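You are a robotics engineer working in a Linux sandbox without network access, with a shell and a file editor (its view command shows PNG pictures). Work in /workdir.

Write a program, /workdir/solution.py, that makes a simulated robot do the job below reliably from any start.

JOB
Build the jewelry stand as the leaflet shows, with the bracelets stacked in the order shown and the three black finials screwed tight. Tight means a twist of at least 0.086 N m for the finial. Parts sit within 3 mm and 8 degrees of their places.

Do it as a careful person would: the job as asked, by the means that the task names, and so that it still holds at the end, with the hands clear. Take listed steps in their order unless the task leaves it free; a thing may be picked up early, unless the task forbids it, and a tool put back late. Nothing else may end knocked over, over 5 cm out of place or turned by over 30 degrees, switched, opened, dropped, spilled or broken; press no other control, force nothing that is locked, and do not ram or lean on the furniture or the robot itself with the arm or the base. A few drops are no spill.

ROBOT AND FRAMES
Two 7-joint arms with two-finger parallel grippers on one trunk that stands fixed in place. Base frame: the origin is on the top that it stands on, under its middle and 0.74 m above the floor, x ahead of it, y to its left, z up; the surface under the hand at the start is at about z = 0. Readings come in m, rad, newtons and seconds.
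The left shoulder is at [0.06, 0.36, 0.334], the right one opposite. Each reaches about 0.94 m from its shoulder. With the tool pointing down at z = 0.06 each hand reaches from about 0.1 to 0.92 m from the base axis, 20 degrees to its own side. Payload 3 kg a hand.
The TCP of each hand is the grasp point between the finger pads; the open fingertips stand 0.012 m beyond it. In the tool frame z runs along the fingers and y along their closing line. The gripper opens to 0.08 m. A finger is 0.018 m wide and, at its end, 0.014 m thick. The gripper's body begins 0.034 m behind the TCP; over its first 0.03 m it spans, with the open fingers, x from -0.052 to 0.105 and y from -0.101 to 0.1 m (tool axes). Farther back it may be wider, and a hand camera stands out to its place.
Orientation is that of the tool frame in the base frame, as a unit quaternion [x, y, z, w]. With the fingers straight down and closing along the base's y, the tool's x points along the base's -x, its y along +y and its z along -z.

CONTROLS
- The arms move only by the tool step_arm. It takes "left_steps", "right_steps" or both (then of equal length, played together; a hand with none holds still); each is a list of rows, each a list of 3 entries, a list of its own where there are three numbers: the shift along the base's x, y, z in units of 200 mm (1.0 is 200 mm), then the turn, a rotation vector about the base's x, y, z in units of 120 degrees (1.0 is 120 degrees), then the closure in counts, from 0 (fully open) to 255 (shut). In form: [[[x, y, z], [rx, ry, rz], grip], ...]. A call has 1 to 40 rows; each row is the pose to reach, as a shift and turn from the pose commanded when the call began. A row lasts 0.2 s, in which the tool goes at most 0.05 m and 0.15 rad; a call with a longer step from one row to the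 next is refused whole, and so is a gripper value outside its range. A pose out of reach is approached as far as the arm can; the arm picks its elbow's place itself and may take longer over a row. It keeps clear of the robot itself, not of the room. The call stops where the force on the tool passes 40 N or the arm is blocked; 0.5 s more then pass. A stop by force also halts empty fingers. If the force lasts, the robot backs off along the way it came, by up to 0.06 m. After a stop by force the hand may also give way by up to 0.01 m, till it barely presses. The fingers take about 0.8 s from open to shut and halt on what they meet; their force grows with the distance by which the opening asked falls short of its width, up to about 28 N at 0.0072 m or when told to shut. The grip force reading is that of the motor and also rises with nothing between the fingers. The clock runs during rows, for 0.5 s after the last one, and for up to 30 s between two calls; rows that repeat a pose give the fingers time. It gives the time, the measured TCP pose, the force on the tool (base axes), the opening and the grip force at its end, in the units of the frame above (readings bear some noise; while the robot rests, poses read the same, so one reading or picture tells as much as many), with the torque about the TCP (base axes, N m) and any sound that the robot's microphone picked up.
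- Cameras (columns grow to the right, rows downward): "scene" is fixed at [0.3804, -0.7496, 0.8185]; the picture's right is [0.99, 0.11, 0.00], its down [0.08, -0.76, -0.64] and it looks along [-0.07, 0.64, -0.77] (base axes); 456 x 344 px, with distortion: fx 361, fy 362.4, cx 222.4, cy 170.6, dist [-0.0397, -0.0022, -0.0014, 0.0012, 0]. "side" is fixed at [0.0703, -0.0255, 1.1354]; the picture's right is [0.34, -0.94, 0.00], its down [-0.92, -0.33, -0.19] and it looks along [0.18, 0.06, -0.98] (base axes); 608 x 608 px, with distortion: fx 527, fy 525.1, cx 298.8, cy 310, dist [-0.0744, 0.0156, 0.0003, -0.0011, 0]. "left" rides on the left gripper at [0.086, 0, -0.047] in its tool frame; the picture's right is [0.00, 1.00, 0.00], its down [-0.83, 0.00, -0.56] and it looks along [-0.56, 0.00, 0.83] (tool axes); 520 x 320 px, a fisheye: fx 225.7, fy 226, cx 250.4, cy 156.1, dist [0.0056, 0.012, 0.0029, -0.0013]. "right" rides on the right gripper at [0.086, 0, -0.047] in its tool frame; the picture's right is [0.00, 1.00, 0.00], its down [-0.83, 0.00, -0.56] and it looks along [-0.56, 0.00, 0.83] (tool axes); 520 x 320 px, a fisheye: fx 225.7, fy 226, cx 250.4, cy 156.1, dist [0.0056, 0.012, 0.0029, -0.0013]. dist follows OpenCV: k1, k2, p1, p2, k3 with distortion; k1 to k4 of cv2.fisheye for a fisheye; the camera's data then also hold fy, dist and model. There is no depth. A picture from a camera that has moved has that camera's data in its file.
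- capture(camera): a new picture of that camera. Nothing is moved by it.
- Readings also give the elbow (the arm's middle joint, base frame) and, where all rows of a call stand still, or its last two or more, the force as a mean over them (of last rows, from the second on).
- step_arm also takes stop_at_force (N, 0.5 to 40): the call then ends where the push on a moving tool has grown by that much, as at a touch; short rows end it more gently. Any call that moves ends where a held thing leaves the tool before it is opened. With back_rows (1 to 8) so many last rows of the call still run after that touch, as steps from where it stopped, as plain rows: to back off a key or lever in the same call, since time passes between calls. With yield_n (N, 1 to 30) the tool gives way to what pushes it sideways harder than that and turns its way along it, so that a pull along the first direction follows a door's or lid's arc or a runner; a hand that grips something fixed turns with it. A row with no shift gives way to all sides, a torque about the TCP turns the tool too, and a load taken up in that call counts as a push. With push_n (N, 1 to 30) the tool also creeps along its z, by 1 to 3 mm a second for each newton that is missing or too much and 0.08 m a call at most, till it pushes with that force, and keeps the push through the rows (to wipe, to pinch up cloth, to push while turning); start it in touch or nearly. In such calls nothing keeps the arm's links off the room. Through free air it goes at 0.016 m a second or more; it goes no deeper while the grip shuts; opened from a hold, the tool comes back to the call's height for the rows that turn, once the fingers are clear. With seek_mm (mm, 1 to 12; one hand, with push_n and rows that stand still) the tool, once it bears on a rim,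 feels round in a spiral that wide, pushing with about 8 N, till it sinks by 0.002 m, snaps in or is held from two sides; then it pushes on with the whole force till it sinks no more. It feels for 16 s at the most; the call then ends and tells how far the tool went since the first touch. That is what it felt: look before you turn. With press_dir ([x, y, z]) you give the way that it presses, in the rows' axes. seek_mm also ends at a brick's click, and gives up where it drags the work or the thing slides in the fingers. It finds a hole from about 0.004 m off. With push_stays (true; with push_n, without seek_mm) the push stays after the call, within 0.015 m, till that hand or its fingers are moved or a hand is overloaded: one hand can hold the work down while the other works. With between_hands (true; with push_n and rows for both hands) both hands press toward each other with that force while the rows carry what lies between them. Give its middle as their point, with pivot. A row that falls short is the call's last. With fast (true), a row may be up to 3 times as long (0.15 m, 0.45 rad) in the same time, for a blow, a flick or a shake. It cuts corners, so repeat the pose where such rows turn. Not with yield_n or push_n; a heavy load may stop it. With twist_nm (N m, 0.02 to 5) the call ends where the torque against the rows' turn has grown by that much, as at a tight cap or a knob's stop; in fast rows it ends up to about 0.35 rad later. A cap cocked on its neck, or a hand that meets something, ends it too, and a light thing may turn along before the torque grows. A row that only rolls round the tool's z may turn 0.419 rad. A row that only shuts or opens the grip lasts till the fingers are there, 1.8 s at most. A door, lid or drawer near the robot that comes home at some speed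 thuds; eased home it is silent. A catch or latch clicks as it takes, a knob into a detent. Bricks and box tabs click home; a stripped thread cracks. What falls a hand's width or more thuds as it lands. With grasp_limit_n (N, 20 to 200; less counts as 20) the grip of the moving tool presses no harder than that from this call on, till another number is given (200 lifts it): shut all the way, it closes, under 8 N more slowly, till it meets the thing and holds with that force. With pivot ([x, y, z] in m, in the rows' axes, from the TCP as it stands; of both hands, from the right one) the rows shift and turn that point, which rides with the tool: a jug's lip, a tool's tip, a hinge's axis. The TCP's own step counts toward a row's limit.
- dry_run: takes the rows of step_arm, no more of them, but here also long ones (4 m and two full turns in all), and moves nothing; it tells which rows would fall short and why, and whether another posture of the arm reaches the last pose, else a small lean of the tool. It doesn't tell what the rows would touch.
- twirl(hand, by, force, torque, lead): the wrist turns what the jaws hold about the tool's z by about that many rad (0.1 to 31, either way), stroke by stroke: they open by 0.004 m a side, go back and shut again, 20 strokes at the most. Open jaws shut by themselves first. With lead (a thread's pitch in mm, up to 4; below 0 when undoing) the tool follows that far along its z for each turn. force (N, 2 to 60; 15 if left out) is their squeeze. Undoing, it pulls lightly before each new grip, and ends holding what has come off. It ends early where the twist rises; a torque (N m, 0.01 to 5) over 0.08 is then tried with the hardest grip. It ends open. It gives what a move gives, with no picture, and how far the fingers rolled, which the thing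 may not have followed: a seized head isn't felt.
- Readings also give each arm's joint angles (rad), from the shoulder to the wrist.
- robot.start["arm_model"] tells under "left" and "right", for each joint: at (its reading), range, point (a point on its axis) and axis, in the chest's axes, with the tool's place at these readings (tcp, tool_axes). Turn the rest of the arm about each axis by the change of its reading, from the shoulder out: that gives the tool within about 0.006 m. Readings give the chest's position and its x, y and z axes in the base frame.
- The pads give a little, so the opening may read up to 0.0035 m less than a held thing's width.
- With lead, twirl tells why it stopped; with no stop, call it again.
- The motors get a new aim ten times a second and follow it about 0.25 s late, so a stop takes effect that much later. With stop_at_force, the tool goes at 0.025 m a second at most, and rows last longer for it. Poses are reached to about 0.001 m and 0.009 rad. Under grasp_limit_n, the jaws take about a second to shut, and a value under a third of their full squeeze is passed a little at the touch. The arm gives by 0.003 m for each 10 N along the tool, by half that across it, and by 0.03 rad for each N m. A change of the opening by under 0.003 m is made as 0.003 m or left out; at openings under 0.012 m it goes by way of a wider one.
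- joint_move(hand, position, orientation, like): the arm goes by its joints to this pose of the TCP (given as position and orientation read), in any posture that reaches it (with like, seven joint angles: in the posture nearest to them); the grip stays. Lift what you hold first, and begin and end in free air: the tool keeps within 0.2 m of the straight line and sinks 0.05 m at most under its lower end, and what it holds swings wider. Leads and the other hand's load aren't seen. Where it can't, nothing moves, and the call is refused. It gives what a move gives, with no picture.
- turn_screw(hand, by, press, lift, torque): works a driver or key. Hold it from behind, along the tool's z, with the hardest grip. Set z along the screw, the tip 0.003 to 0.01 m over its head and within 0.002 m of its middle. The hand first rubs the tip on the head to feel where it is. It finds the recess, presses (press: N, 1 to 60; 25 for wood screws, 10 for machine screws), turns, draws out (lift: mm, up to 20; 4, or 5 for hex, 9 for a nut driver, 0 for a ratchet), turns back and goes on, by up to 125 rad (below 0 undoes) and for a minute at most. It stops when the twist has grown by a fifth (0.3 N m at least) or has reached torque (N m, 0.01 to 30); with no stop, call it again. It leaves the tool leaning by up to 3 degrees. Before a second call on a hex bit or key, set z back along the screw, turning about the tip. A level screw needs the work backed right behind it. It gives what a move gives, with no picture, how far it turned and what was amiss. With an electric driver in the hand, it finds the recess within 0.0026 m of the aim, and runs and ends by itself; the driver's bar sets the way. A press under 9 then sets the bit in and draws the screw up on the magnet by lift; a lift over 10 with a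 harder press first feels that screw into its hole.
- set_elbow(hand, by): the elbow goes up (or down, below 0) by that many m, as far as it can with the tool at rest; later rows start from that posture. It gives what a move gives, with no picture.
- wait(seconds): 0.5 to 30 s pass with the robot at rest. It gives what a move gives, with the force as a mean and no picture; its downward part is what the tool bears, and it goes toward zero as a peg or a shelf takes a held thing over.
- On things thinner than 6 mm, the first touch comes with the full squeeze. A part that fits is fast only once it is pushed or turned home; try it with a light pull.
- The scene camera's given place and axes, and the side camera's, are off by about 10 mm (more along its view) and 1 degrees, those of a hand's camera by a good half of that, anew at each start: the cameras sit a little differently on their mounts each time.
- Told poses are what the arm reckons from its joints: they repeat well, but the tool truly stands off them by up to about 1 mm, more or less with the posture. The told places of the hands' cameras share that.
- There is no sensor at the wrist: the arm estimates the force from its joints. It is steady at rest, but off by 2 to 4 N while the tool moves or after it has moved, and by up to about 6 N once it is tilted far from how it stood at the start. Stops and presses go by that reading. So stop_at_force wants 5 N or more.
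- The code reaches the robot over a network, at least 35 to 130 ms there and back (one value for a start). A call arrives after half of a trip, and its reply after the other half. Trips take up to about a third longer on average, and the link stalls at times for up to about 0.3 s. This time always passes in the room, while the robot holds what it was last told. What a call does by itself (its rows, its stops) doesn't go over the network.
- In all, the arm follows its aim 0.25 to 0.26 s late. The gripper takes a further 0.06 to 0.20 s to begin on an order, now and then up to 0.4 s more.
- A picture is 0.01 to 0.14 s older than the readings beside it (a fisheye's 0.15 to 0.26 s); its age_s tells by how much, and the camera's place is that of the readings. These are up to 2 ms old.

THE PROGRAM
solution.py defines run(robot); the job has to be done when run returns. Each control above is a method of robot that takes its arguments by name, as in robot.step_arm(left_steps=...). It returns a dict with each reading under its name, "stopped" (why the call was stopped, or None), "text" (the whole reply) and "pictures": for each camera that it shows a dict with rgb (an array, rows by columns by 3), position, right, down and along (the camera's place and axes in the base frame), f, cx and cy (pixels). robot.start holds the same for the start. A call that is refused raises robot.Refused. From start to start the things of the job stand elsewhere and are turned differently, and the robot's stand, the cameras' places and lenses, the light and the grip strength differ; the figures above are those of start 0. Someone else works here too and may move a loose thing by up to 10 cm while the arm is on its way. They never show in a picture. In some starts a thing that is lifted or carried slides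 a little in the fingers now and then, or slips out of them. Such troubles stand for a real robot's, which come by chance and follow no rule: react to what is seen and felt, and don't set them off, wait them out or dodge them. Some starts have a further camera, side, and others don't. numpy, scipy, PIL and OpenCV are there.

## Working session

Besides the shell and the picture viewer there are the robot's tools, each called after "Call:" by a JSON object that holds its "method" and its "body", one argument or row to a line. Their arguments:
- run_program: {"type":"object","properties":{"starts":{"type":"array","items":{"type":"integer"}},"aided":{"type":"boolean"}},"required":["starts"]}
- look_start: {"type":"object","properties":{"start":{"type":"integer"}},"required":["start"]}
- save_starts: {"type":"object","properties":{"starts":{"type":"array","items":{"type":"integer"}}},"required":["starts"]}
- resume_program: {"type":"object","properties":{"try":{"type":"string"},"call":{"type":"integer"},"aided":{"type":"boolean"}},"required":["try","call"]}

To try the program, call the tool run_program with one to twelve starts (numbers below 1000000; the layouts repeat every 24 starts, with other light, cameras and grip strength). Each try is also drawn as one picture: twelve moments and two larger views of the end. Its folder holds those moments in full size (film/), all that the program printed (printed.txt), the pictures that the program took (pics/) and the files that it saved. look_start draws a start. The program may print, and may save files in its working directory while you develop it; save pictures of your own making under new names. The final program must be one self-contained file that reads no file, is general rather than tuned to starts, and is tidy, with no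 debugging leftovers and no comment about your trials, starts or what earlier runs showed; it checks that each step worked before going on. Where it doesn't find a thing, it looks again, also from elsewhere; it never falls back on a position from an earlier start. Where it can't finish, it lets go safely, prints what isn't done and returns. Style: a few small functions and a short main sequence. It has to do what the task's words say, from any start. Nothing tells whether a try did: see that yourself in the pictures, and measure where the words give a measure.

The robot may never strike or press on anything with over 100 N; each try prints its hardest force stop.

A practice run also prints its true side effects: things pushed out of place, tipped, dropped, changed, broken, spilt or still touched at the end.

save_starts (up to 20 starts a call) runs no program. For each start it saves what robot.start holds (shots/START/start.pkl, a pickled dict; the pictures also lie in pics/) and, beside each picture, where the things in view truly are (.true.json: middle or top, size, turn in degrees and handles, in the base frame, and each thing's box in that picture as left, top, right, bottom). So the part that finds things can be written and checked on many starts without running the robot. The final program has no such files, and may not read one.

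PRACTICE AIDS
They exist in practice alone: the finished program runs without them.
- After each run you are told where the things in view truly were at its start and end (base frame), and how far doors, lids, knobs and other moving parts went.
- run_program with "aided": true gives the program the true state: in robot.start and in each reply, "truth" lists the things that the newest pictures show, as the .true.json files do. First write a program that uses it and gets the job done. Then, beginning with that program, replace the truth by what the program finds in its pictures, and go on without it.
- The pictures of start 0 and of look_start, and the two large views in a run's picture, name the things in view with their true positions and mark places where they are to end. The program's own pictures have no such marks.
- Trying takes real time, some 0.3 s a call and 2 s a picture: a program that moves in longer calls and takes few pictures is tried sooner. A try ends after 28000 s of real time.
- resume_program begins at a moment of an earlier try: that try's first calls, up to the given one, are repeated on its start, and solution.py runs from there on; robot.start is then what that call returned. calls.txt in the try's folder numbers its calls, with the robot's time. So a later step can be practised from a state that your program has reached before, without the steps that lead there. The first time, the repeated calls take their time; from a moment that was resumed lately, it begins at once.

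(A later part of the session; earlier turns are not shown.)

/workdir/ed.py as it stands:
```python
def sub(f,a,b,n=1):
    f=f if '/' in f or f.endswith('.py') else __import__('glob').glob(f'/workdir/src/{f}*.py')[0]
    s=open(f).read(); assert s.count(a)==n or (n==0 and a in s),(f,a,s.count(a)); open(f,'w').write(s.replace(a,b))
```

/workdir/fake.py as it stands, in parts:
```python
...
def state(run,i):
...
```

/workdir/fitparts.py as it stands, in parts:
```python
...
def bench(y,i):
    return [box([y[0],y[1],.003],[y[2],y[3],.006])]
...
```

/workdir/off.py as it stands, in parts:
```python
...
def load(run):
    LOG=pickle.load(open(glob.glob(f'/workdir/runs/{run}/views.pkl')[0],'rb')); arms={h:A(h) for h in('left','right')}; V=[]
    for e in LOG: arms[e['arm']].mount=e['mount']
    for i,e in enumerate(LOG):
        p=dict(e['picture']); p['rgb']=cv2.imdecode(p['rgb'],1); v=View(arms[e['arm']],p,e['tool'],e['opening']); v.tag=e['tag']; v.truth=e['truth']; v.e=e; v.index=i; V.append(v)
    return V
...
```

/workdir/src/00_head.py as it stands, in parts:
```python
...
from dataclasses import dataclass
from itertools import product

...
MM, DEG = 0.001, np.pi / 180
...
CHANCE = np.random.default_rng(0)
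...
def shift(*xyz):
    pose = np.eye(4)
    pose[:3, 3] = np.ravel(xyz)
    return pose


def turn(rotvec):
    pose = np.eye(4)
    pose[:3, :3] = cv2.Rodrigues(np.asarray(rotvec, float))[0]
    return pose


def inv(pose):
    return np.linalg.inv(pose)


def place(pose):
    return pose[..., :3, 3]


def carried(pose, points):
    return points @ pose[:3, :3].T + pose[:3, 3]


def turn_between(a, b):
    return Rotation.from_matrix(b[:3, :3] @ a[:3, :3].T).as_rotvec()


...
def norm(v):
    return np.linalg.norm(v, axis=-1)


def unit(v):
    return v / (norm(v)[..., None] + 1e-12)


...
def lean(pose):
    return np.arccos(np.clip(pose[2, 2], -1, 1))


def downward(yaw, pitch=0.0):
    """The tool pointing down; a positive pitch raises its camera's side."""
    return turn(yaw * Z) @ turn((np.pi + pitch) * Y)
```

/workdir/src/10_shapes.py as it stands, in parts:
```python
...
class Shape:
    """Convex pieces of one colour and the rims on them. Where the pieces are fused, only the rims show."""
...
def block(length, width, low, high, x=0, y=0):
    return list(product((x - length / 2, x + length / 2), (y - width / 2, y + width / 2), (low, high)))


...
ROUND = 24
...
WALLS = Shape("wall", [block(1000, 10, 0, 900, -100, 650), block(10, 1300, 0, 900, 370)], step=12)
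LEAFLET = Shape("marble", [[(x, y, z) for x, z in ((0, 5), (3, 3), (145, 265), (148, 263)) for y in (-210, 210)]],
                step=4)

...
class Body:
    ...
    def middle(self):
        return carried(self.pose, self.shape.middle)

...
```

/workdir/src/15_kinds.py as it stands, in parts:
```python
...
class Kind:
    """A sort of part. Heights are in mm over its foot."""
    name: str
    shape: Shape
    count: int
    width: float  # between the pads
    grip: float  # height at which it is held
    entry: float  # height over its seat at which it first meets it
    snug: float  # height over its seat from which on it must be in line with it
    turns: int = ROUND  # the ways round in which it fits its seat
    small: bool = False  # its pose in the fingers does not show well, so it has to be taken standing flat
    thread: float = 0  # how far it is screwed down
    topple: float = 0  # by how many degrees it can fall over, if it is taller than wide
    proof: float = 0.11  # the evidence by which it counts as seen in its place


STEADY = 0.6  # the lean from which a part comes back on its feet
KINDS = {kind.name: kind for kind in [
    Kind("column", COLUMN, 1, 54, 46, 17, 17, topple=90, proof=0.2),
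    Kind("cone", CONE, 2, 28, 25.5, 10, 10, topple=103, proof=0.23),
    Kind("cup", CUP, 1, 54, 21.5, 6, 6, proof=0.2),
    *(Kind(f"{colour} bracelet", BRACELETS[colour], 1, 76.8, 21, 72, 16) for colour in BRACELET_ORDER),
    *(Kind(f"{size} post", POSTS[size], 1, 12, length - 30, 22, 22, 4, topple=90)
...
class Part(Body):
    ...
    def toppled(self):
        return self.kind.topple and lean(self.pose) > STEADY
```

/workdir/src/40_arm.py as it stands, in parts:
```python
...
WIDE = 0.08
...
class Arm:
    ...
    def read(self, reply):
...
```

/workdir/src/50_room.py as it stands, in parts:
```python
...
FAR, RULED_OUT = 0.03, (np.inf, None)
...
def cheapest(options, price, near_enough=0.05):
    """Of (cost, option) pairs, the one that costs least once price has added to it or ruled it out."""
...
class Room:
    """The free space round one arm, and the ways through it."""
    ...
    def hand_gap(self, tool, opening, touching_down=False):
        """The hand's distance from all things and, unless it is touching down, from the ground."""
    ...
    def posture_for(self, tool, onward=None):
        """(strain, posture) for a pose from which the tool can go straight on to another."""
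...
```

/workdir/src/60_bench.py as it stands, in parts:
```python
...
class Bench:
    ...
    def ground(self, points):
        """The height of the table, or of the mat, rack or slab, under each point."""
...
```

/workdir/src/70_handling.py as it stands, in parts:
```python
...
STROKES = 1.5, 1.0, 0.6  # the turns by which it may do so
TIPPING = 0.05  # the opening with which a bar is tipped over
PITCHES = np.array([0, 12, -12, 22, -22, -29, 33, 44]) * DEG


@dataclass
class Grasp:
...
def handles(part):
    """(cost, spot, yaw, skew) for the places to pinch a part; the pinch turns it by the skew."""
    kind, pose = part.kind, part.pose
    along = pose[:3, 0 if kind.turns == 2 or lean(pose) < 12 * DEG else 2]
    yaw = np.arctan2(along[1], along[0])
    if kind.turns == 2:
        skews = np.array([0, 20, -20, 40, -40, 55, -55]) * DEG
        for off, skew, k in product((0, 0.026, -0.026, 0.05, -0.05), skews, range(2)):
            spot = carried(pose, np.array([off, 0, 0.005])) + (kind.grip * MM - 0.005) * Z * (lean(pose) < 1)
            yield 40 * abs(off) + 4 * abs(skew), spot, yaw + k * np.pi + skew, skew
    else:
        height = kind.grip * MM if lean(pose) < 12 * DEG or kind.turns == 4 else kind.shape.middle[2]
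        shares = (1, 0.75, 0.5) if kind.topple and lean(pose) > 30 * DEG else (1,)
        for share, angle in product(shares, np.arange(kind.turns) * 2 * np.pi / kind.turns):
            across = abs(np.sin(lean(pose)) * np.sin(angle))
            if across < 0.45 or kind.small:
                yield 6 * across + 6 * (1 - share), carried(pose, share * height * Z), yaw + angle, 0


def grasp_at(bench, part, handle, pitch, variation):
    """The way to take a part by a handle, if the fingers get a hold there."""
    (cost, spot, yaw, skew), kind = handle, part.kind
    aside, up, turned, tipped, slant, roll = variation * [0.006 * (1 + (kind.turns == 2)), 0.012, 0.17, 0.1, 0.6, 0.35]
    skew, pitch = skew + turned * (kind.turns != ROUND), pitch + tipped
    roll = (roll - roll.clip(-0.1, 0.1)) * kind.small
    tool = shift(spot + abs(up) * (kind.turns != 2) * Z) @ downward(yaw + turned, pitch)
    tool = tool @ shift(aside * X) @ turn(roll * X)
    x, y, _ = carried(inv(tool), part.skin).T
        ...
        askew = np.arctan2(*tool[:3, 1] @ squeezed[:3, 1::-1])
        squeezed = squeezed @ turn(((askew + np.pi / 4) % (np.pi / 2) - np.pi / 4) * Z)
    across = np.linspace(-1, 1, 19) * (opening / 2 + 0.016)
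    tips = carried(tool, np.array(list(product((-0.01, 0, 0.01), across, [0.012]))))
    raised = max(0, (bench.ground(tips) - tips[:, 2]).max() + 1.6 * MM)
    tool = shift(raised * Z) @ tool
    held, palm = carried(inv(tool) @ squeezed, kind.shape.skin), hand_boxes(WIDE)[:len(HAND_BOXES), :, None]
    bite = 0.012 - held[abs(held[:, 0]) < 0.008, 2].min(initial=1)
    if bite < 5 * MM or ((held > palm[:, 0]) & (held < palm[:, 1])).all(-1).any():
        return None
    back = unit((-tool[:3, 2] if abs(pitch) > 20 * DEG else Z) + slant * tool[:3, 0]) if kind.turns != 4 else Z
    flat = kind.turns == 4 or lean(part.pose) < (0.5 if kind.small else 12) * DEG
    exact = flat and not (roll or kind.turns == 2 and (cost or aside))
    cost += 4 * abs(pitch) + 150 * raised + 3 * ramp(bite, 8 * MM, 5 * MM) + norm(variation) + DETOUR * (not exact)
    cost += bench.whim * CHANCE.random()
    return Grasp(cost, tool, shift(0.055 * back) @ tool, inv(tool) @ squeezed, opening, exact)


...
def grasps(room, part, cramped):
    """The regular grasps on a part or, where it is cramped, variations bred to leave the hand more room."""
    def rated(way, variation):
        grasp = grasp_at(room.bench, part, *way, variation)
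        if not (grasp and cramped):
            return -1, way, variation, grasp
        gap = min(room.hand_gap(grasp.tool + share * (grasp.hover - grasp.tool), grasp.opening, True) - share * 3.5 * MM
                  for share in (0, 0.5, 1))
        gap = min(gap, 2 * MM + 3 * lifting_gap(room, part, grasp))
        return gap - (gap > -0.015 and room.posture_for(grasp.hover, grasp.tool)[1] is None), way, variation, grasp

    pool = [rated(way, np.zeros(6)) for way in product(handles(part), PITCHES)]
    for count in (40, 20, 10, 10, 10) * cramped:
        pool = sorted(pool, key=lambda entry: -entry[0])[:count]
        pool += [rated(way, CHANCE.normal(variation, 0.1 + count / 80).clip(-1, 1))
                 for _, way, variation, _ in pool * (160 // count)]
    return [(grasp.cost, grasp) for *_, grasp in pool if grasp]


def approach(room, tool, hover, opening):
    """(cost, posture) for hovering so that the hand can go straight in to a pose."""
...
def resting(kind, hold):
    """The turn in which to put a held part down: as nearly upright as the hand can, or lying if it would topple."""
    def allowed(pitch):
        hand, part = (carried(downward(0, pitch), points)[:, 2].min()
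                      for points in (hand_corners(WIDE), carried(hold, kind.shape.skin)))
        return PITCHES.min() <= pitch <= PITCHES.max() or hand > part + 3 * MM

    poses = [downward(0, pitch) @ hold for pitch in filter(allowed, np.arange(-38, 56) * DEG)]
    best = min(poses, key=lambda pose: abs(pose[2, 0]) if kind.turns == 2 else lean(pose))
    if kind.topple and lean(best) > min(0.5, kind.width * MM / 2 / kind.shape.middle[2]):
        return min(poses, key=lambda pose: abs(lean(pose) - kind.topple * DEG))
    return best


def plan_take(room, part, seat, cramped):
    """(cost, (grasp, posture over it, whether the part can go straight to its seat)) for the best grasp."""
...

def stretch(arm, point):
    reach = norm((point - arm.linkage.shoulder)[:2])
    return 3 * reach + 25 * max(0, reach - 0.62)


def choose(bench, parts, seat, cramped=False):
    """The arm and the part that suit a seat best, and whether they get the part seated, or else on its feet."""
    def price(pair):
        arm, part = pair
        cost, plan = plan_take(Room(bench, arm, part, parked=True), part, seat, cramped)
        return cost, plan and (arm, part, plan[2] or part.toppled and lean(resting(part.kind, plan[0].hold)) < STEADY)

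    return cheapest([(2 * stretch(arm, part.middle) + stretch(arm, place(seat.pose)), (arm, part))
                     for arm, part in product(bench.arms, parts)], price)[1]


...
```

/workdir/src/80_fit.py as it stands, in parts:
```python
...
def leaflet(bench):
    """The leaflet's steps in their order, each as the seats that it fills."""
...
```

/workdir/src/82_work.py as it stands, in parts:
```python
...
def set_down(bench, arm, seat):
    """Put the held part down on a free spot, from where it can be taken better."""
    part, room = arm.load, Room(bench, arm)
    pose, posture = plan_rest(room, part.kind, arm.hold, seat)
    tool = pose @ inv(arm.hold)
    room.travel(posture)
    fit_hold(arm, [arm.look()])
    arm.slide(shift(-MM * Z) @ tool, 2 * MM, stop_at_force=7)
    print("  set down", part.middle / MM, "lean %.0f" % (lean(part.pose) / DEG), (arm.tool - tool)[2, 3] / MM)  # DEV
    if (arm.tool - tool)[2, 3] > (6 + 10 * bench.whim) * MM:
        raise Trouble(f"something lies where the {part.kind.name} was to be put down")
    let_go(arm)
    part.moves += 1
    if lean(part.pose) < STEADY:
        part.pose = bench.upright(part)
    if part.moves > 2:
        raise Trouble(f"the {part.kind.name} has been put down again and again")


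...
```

View /tmp/a.png

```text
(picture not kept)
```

```bash
cd /workdir
grep -v -E "stock|^ *$|##|gain|seen" runs/034_start78/printed.txt | sed -n '4,62p' | grep -v -E "carrier|peck|hover" | tr -s ' ' | cut -c1-105; grep -A6 -m1 "no clear way" runs/034_start80/printed.txt | tr -s ' ' | cut -c1-170
```

```text
cone right [ 302.64 -111.34 34.1 ]
 settle v18 fit 0.90 lean 0.2 off flat 0.8 [ 301.9 -110.15 35.76]
 gripped [-0.12 -0.18 0.1 0.23 -0.23 0.03] [-0.4 2.9 0.8] 0.0265 True
 hold v21 fit 0.90 alt 0.84 w 26.5 [-0.17 0.16 -0.86 0.05 -0.02 -0. ] 
 hold v22 fit 0.88 alt 0.83 w 26.5 [-0.12 0.2 -0.93 0.01 0.02 -0. ] 
 seated v24 sure 0.75 [-0.5 0.09 0.42 -0.25 0.47 0.38] 
cone right [428.79 252.48 36.92]
 settle v25 fit 0.80 lean 0.5 off flat 0.4 [430.41 251.92 35.13]
 gripped [-0.31 0.43 0.2 -0.02 -0.07 -0.08] [ 0.7 -0.3 1.2] 0.0265 True
 hold v28 fit 0.68 alt 0.62 w 26.5 [ 0.29 -0.01 -1.24 -0.19 0.06 -0.04] 
cone left [341.18 241.55 14.97]
 settle v36 fit 0.69 lean 103.7 off flat 62.5 [339.93 242.65 17.39]
 gripped [ 1.21 0.14 3.01 0.09 -0.18 -0.17] [1.8 0. 8.9] 0.0185 False
cone left [341.47 243.53 17.14]
 settle v47 fit 0.69 lean 103.8 off flat 62.7 [341.08 242.45 17.32]
 gripped [ 1.26 -1.78 3.31 -0.09 -0.25 -0.11] [ 2. -2.2 10.1] 0.0 False
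column right [ 409.77 -123.59 39.1 ]
 settle v58 fit 0.78 lean 0.3 off flat 0.8 [ 407.26 -120.92 42.66]
 gripped [ 0.36 -0.16 -0.1 0.11 0. -0.15] [ 0.2 -0.7 0.4] 0.054 True
 hold v63 fit 0.83 alt 0.78 w 54.0 [ 0.52 0.16 -1.21 0.04 0.16 0.01] 
 hold v64 fit 0.81 alt 0.75 w 54.0 [ 0.43 0.12 -1.03 0.07 0.22 0. ] 
 seated v66 sure 0.50 [-0.5 -0.18 0.35 -0.17 0.04 0.12] 
cup right [389.98 -1.11 14.55]
 settle v67 fit 0.81 lean 0.5 off flat 1.0 [389.43 -0.95 15.78]
 gripped [-0.21 -0.17 0. 0.03 -0.11 -0.09] [ 0.7 -0.2 2.7] 0.0529 True
 hold v72 fit 0.80 alt 0.75 w 52.9 [ 0.15 0.22 -0.99 0.01 0.03 -0. ] 
 hold v73 fit 0.87 alt 0.81 w 52.9 [ 0.32 0.24 -1.09 -0.01 0.11 -0. ] 
 seated v75 sure 0.59 [ 0.23 0.87 0.68 0.18 -0.16 -0.74] 
cone left [341.08 242.45 17.32]
 settle v76 fit 0.67 lean 103.4 off flat 63.2 [339.74 243.48 16.86]
 gripped [ 2.16 -2.9 3.31 -0.26 0.08 -0.38] [ 0.2 -4.1 8.3] 0.0 False
cone left [339.74 243.48 16.86]
 settle v87 fit 0.72 lean 103.6 off flat 63.0 [339.44 243.67 17.2 ]
 gripped [ 0.46 -0.65 2.11 0.13 0.07 0.07] [-1.5 -2.1 9.9] 0.0191 False
cone left [342.2 242.18 14.72]
 settle v98 fit 0.70 lean 103.3 off flat 62.4 [340.87 242.61 17.5 ]
 gripped [ 0.4 -0.79 1.41 -0.08 -0.04 0.27] [-1.2 -1.4 10.4] 0.0 False
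cone left [340.87 242.61 17.5 ]
 settle v109 fit 0.69 lean 103.1 off flat 78.4 [333.56 246.9 16.92]
 gripped [ 0.96 -1.12 2.51 -0.04 -0.62 0.08] [-0.6 -2.4 6.8] 0.0 False
Trying again: the left arm has no clear way.
Trying again: the left arm has no clear way.
Trying again: the left arm has no clear way.
 base gain -0.00 [ 0.46 0.12 0. -0. 0. -0.55]
 stock tall 0.56 medi 0.62 shor 0.54 colu 0.67 cone 0.50 cup 0.76 red 0.73 yell 0.86 teal 0.70 bar 0.66 bar 0.82 bar 0.66 fini 0.50 fini 0.32 fini 0.48
 hold v35 fit 0.85 alt 0.79 w 21.6 [ 0.11 0.03 -0.22 0.03 0.05 0.01] 
 carrier fit 0.82 [-0.09 0.35 0.47] v35
```

```bash
cd /workdir && cp -r src good034 && cat > ed1.py <<'EOF'
from ed import sub
sub('15','''STEADY = 0.6  # the lean from which a part comes back on its feet
KINDS''','KINDS')
sub('15','''counts as seen in its place
''','''counts as seen in its place

    @property
    def steady(self):
        """The lean from which it comes back on its foot."""
        return min(0.6, 0.65 * self.width * MM / self.shape.middle[2])
''')
sub('15','lean(self.pose) > STEADY','lean(self.pose) > self.kind.steady')
sub('82','if lean(part.pose) < STEADY:','if lean(part.pose) < part.kind.steady:')
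sub('70','''        return cost, plan and (arm, part, plan[2] or part.toppled and lean(resting(part.kind, plan[0].hold)) < STEADY)
''','''        rights = plan and part.toppled and not Part(part.kind, resting(part.kind, plan[0].hold)).toppled
        return cost, plan and (arm, part, plan[2] or rights)
''')
sub('70','lean(best) > min(0.5, kind.width * MM / 2 / kind.shape.middle[2]):','lean(best) > 0.8 * kind.steady:')
sub('70','or else on its feet','or else on its foot')
s=open('src/70_handling.py').read()
a=s.index('    if kind.turns == 2:\n        skews'); b=s.index('def grasp_at')
s=s[:a]+'''    height = kind.grip * MM if lean(pose) < 12 * DEG or kind.turns == 4 else kind.shape.middle[2]
    if kind.turns == 2:
        for off, skew, k in product((0, 0.026, -0.026, 0.05, -0.05), SKEWS, range(2)):
            spot = carried(pose, np.array([off, 0, 0.005])) + (kind.grip * MM - 0.005) * Z * (lean(pose) < 1)
            yield 40 * abs(off) + 4 * abs(skew), spot, yaw + k * np.pi + skew, skew
    elif part.toppled:
        for share, skew, k in product((1, 0.7, 0.45, 0.2), SKEWS, range(2)):
            yield 6 * (1 - share) + 16 * abs(skew), carried(pose, share * height * Z), yaw + k * np.pi + skew, skew
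    else:
        for angle in np.arange(kind.turns) * 2 * np.pi / kind.turns:
            across = abs(np.sin(lean(pose)) * np.sin(angle))
            if across < 0.45 or kind.small:
                yield 6 * across, carried(pose, height * Z), yaw + angle, 0


'''+s[b:]
open('src/70_handling.py','w').write(s)
sub('70','''-29, 33, 44]) * DEG
''','''-29, 33, 44]) * DEG
SKEWS = np.array([0, 20, -20, 40, -40, 55, -55]) * DEG
''')
sub('70','''    if bite < 5 * MM or''','''    if kind.turns == ROUND and lean(part.pose) > 1:  # the fingertips must get down to a round part's axis
        bite = min(bite, 0.016 - carried(inv(tool), spot)[2])
    if bite < 5 * MM or''')
sub('70','''    back = unit((-tool[:3, 2] if abs(pitch) > 20 * DEG else Z) + slant * tool[:3, 0]) if kind.turns != 4 else Z
''','''    back = unit((-tool[:3, 2] if abs(pitch) > 20 * DEG else Z) + slant * tool[:3, 0])
    back = Z if kind.turns == 4 and not part.toppled else back
''')
sub('70','exact = flat and not (roll or kind.turns == 2','exact = flat and not (roll or abs(skew) > 0.2 or kind.turns == 2')
sub('70','''    pool = [rated(way, np.zeros(6)) for way in product(handles(part), PITCHES)]
''','''    pitches = np.r_[PITCHES, [1, -0.8, -1] if part.toppled and part.middle[2] > 0.04 else []]
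    pool = [rated(way, np.zeros(6)) for way in product(handles(part), pitches)]
''')
sub('70','''def stretch(arm, point):''','''def shoved(room, part, spot, way):
    """The poses through which a part goes while a spot on it is pushed along, till it meets something."""
    def touches(pose):
        skin = carried(pose, part.shape.skin[::3])
        clear = skin[:, 2] - room.bench.ground(skin)
        return np.mean((clear < -3 * MM) | (room.tree.query(skin, distance_upper_bound=FAR)[0] < np.minimum(clear, 2 * MM)))

    pose, at_first = part.pose, touches(part.pose)
    while touches(pose) < at_first + 0.015 and norm(turn_between(part.pose, pose)) < 1:
        yield pose
        lever = (spot - carried(pose, part.shape.middle)) * [1, 1, 0]
        swing = np.cross(lever, SHOVE * way) / (lever @ lever + part.shape.radius ** 2 / 3)
        pose, spot = shift(spot + SHOVE * way) @ turn(swing) @ shift(-spot) @ pose, spot + SHOVE * way


def chance_shove(room, part):
    """A push with a fingertip, drawn by chance and cut to the room: (tool, opening, push, the part's new pose)."""
    spot, opening = CHANCE.choice(part.skin), CHANCE.choice((0.014, WIDE))
    way = turn(CHANCE.normal() ** 3 / 2 * Z)[:3, :3] @ unit((part.middle - spot) * [1, 1, 0])
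    lane = part.skin[abs(np.cross(part.skin - spot, way)[:, 2]) < 0.011]
    spot = lane[(lane @ way).argmin()]
    tool = downward(CHANCE.uniform(0, 2 * np.pi), CHANCE.uniform(PITCHES.min(), PITCHES.max()))
    tip = carried(tool, np.array(list(product((-0.009, 0.009), (opening / 2, opening / 2 + 0.014), (0.012, 0)))))
    start = spot - tip.mean(0) - (((tip - tip.mean(0)) @ way).max() + SHOVE / 2) * way
    start[2] = max(room.bench.ground(start + tip).max(), lane[:, 2].max() - 0.012) + 2 * MM - tip[:, 2].min()
    tool, shove = shift(start) @ tool, None
    for count, pose in zip(range(1, 25), shoved(room, part, spot, way) if room.hand_gap(tool, opening, True) > 2 * MM else []):
        push = (count - 0.5) * SHOVE * way
        if room.hand_gap(shift(push) @ tool, opening, True) < 2 * MM:
            break
        shove = tool, opening, push, pose
    return shove


def plan_shove(room, part):
    """(cost, (tool, opening, push, posture over it)) for the push that leaves most room to grip a part."""
    def cramp(pose):
        gaps = [room.hand_gap(pose @ inv(part.pose) @ grasp.tool, grasp.opening, True) for grasp in samples]
        return 2 - (min(max(gaps), 0.01) + np.mean(gaps)) / FAR

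    def price(shove):
        tool, opening, push, _ = shove
        for back in (Z, -tool[:3, 2], *(unit(Z + side * tool[:3, 0]) for side in (0.4, -0.4, 0.8, -0.8))):
            posture = approach(room, tool, shift(0.055 * back) @ tool, opening)[1]
            if posture is not None and room.posture_for(tool, shift(push) @ tool)[1] is not None:
                return 0, (tool, opening, push, posture)
        return RULED_OUT

    samples = CHANCE.choice([grasp for _, grasp in grasps(room, part, False) if abs(grasp.tool[2, 0]) < 0.4], 30)
    shoves = filter(None, (chance_shove(room, part) for _ in range(6000)))
    shoves = list(islice((shove for shove in shoves if norm(shove[2]) > 2 * SHOVE), 250))
    print("  shoves", len(shoves), "cramp now %.2f" % cramp(part.pose))  # DEV
    return cheapest([(cramp(shove[3]) + 0.05 * room.bench.whim * CHANCE.random(), shove) for shove in shoves], price, 0)


def stretch(arm, point):''')
sub('70','''TIPPING = ''','''SHOVE = 8 * MM  # the steps in which a push is thought through
TIPPING = ''')
sub('00','from itertools import product','from itertools import islice, product')
sub('10','''LEAFLET = Shape("marble", [[(x, y, z) for x, z in ((0, 5), (3, 3), (145, 265), (148, 263)) for y in (-210, 210)]],
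                step=4)''','''SHEET = [(x, y, z) for x, z in ((0, 5), (3, 3), (145, 265), (148, 263)) for y in (-210, 210)]
LEAFLET = Shape("marble", [SHEET, block(4, 410, 0, 255, 146)], [SHEET], step=4, fused=True)''')
EOF
python3 ed1.py; cat > t13.py <<'EOF'
# planning at logged failure states, with the part at its true pose
from fake import *
import io,contextlib
CASES={'76':('034_start76','cone',None),'78':('034_start78','tall post',((.453,.127,.006),90,90)),'2':('033_start2','tall post',None),'6':('033_start6','medium post',None),'5':('033_start5','bar',((.462,-.031,.015),120,0)),'12':('033_start12','bar',((.472,.002,.015),102,90)),'24':('026_start24','finial',None),'55':('032_start55','cone',None)}
def case(c):
    run,name,tp=CASES[c]; L=pickle.load(open(f'runs/{run}/views.pkl','rb')); k=KINDS[name]; i=len(L)-1
    if not tp:
        import re; m=max(re.findall(r'settle v(\d+) fit (\S+)',open(f'runs/{run}/printed.txt').read())[-2:],key=lambda m:float(m[1])); i=min(i,int(m[0])+4)
    r,b=state(run,i)
    seat=[s for st in islice(leaflet(b),{'cone':1,'tall post':5,'medium post':6}.get(name,99)) for s in st if s.kind is k and all(norm(place(p.pose-s.home))>.004 for p in b.fitted)][0]
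    if tp: b.loose=[p for p in b.loose if p.kind is not k]; p=Part(k,shift(tp[0])@turn(tp[1]*DEG*Z)@turn(tp[2]*DEG*(X if name=='bar' else Y))@shift(-k.shape.middle)); b.loose.append(p)
    else: p=[p for p in b.loose if p.kind is k][-1]
    return r,b,p,seat
if __name__=='__main__':
  for c in sys.argv[1:]:
    r,b,p,seat=case(c); print('==',c,p.kind.name,p.middle*1000,'lean %.0f'%(lean(p.pose)/DEG))
    for a in b.arms:
        room=Room(b,a,p,parked=True); t=time.time()
        for cr in (0,1):
            cost,pl=plan_take(room,p,seat,cr)
            if pl: g=pl[0]; print(a.name,'grasp cramped',cr,'cost %.1f pitch %.0f open %.0f h %.0f'%(cost,np.arcsin(g.tool[2,0])/DEG,g.opening/MM,inv(g.hold)[2,3]/MM),pl[2],'%.0f s'%(time.time()-t)); break
        else:
            t1=time.time(); cost,pl=plan_shove(room,p); print(a.name,'shove %.2f'%cost,pl and (place(pl[0])*1000,pl[1],pl[2]*1000),'%.0f+%.0f s'%(t1-t,time.time()-t1))
EOF
(timeout 550 python3 t13.py 76 78 2 6 > /tmp/1.txt 2>&1 &); timeout 550 python3 t13.py 5 12 24 55; sleep 20; cat /tmp/1.txt
```

```text
== 5 bar [462. -31.  15.] lean 0
  shoves 27 cramp now 2.22
left shove inf None 11+9 s
  shoves 27 cramp now 2.55
right shove inf None 11+9 s
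== 12 bar [472.   2.  15.] lean 90
  shoves 21 cramp now 3.00
left shove 2.92 (array([431.9,  99.5,  27.9]), np.float64(0.08), array([ -3.2, -19.7,   0. ])) 11+9 s
  shoves 19 cramp now 2.88
right shove inf None 13+9 s
== 24 finial [ 451.9 -178.9   17.7] lean 87
  shoves 64 cramp now 2.73
left shove 2.19 (array([ 422.1, -233.5,   39.6]), np.float64(0.08), array([27.2,  6.7,  0. ])) 6+9 s
  shoves 57 cramp now 2.74
right shove 2.18 (array([ 432.4, -217.5,   40.1]), np.float64(0.08), array([27.4, -5.6,  0. ])) 7+9 s
== 55 cone [ 382.3 -251.    71.9] lean 61
left grasp cramped 0 cost 6.9 pitch -12 open 38 h 29 False 0 s
right grasp cramped 0 cost 7.4 pitch -0 open 37 h 29 False 0 s
== 76 cone [591.9 310.2   9.5] lean 103
left grasp cramped 1 cost 44.6 pitch 13 open 57 h 16 False 11 s
  shoves 250 cramp now 2.17
right shove inf None 7+15 s
== 78 tall post [453. 127.   6.] lean 90
Traceback (most recent call last):
  File "/workdir/t13.py", line 23, in <module>
    t1=time.time(); cost,pl=plan_shove(room,p); print(a.name,'shove %.2f'%cost,pl and (place(pl[0])*1000,pl[1],pl[2]*1000),'%.0f+%.0f s'%(t1-t,time.time()-t1))
                            ~~~~~~~~~~^^^^^^^^
  File "<string>", line 1463, in plan_shove
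  File "numpy/random/_generator.pyx", line 869, in numpy.random._generator.Generator.choice
ValueError: a cannot be empty unless no samples are taken
```

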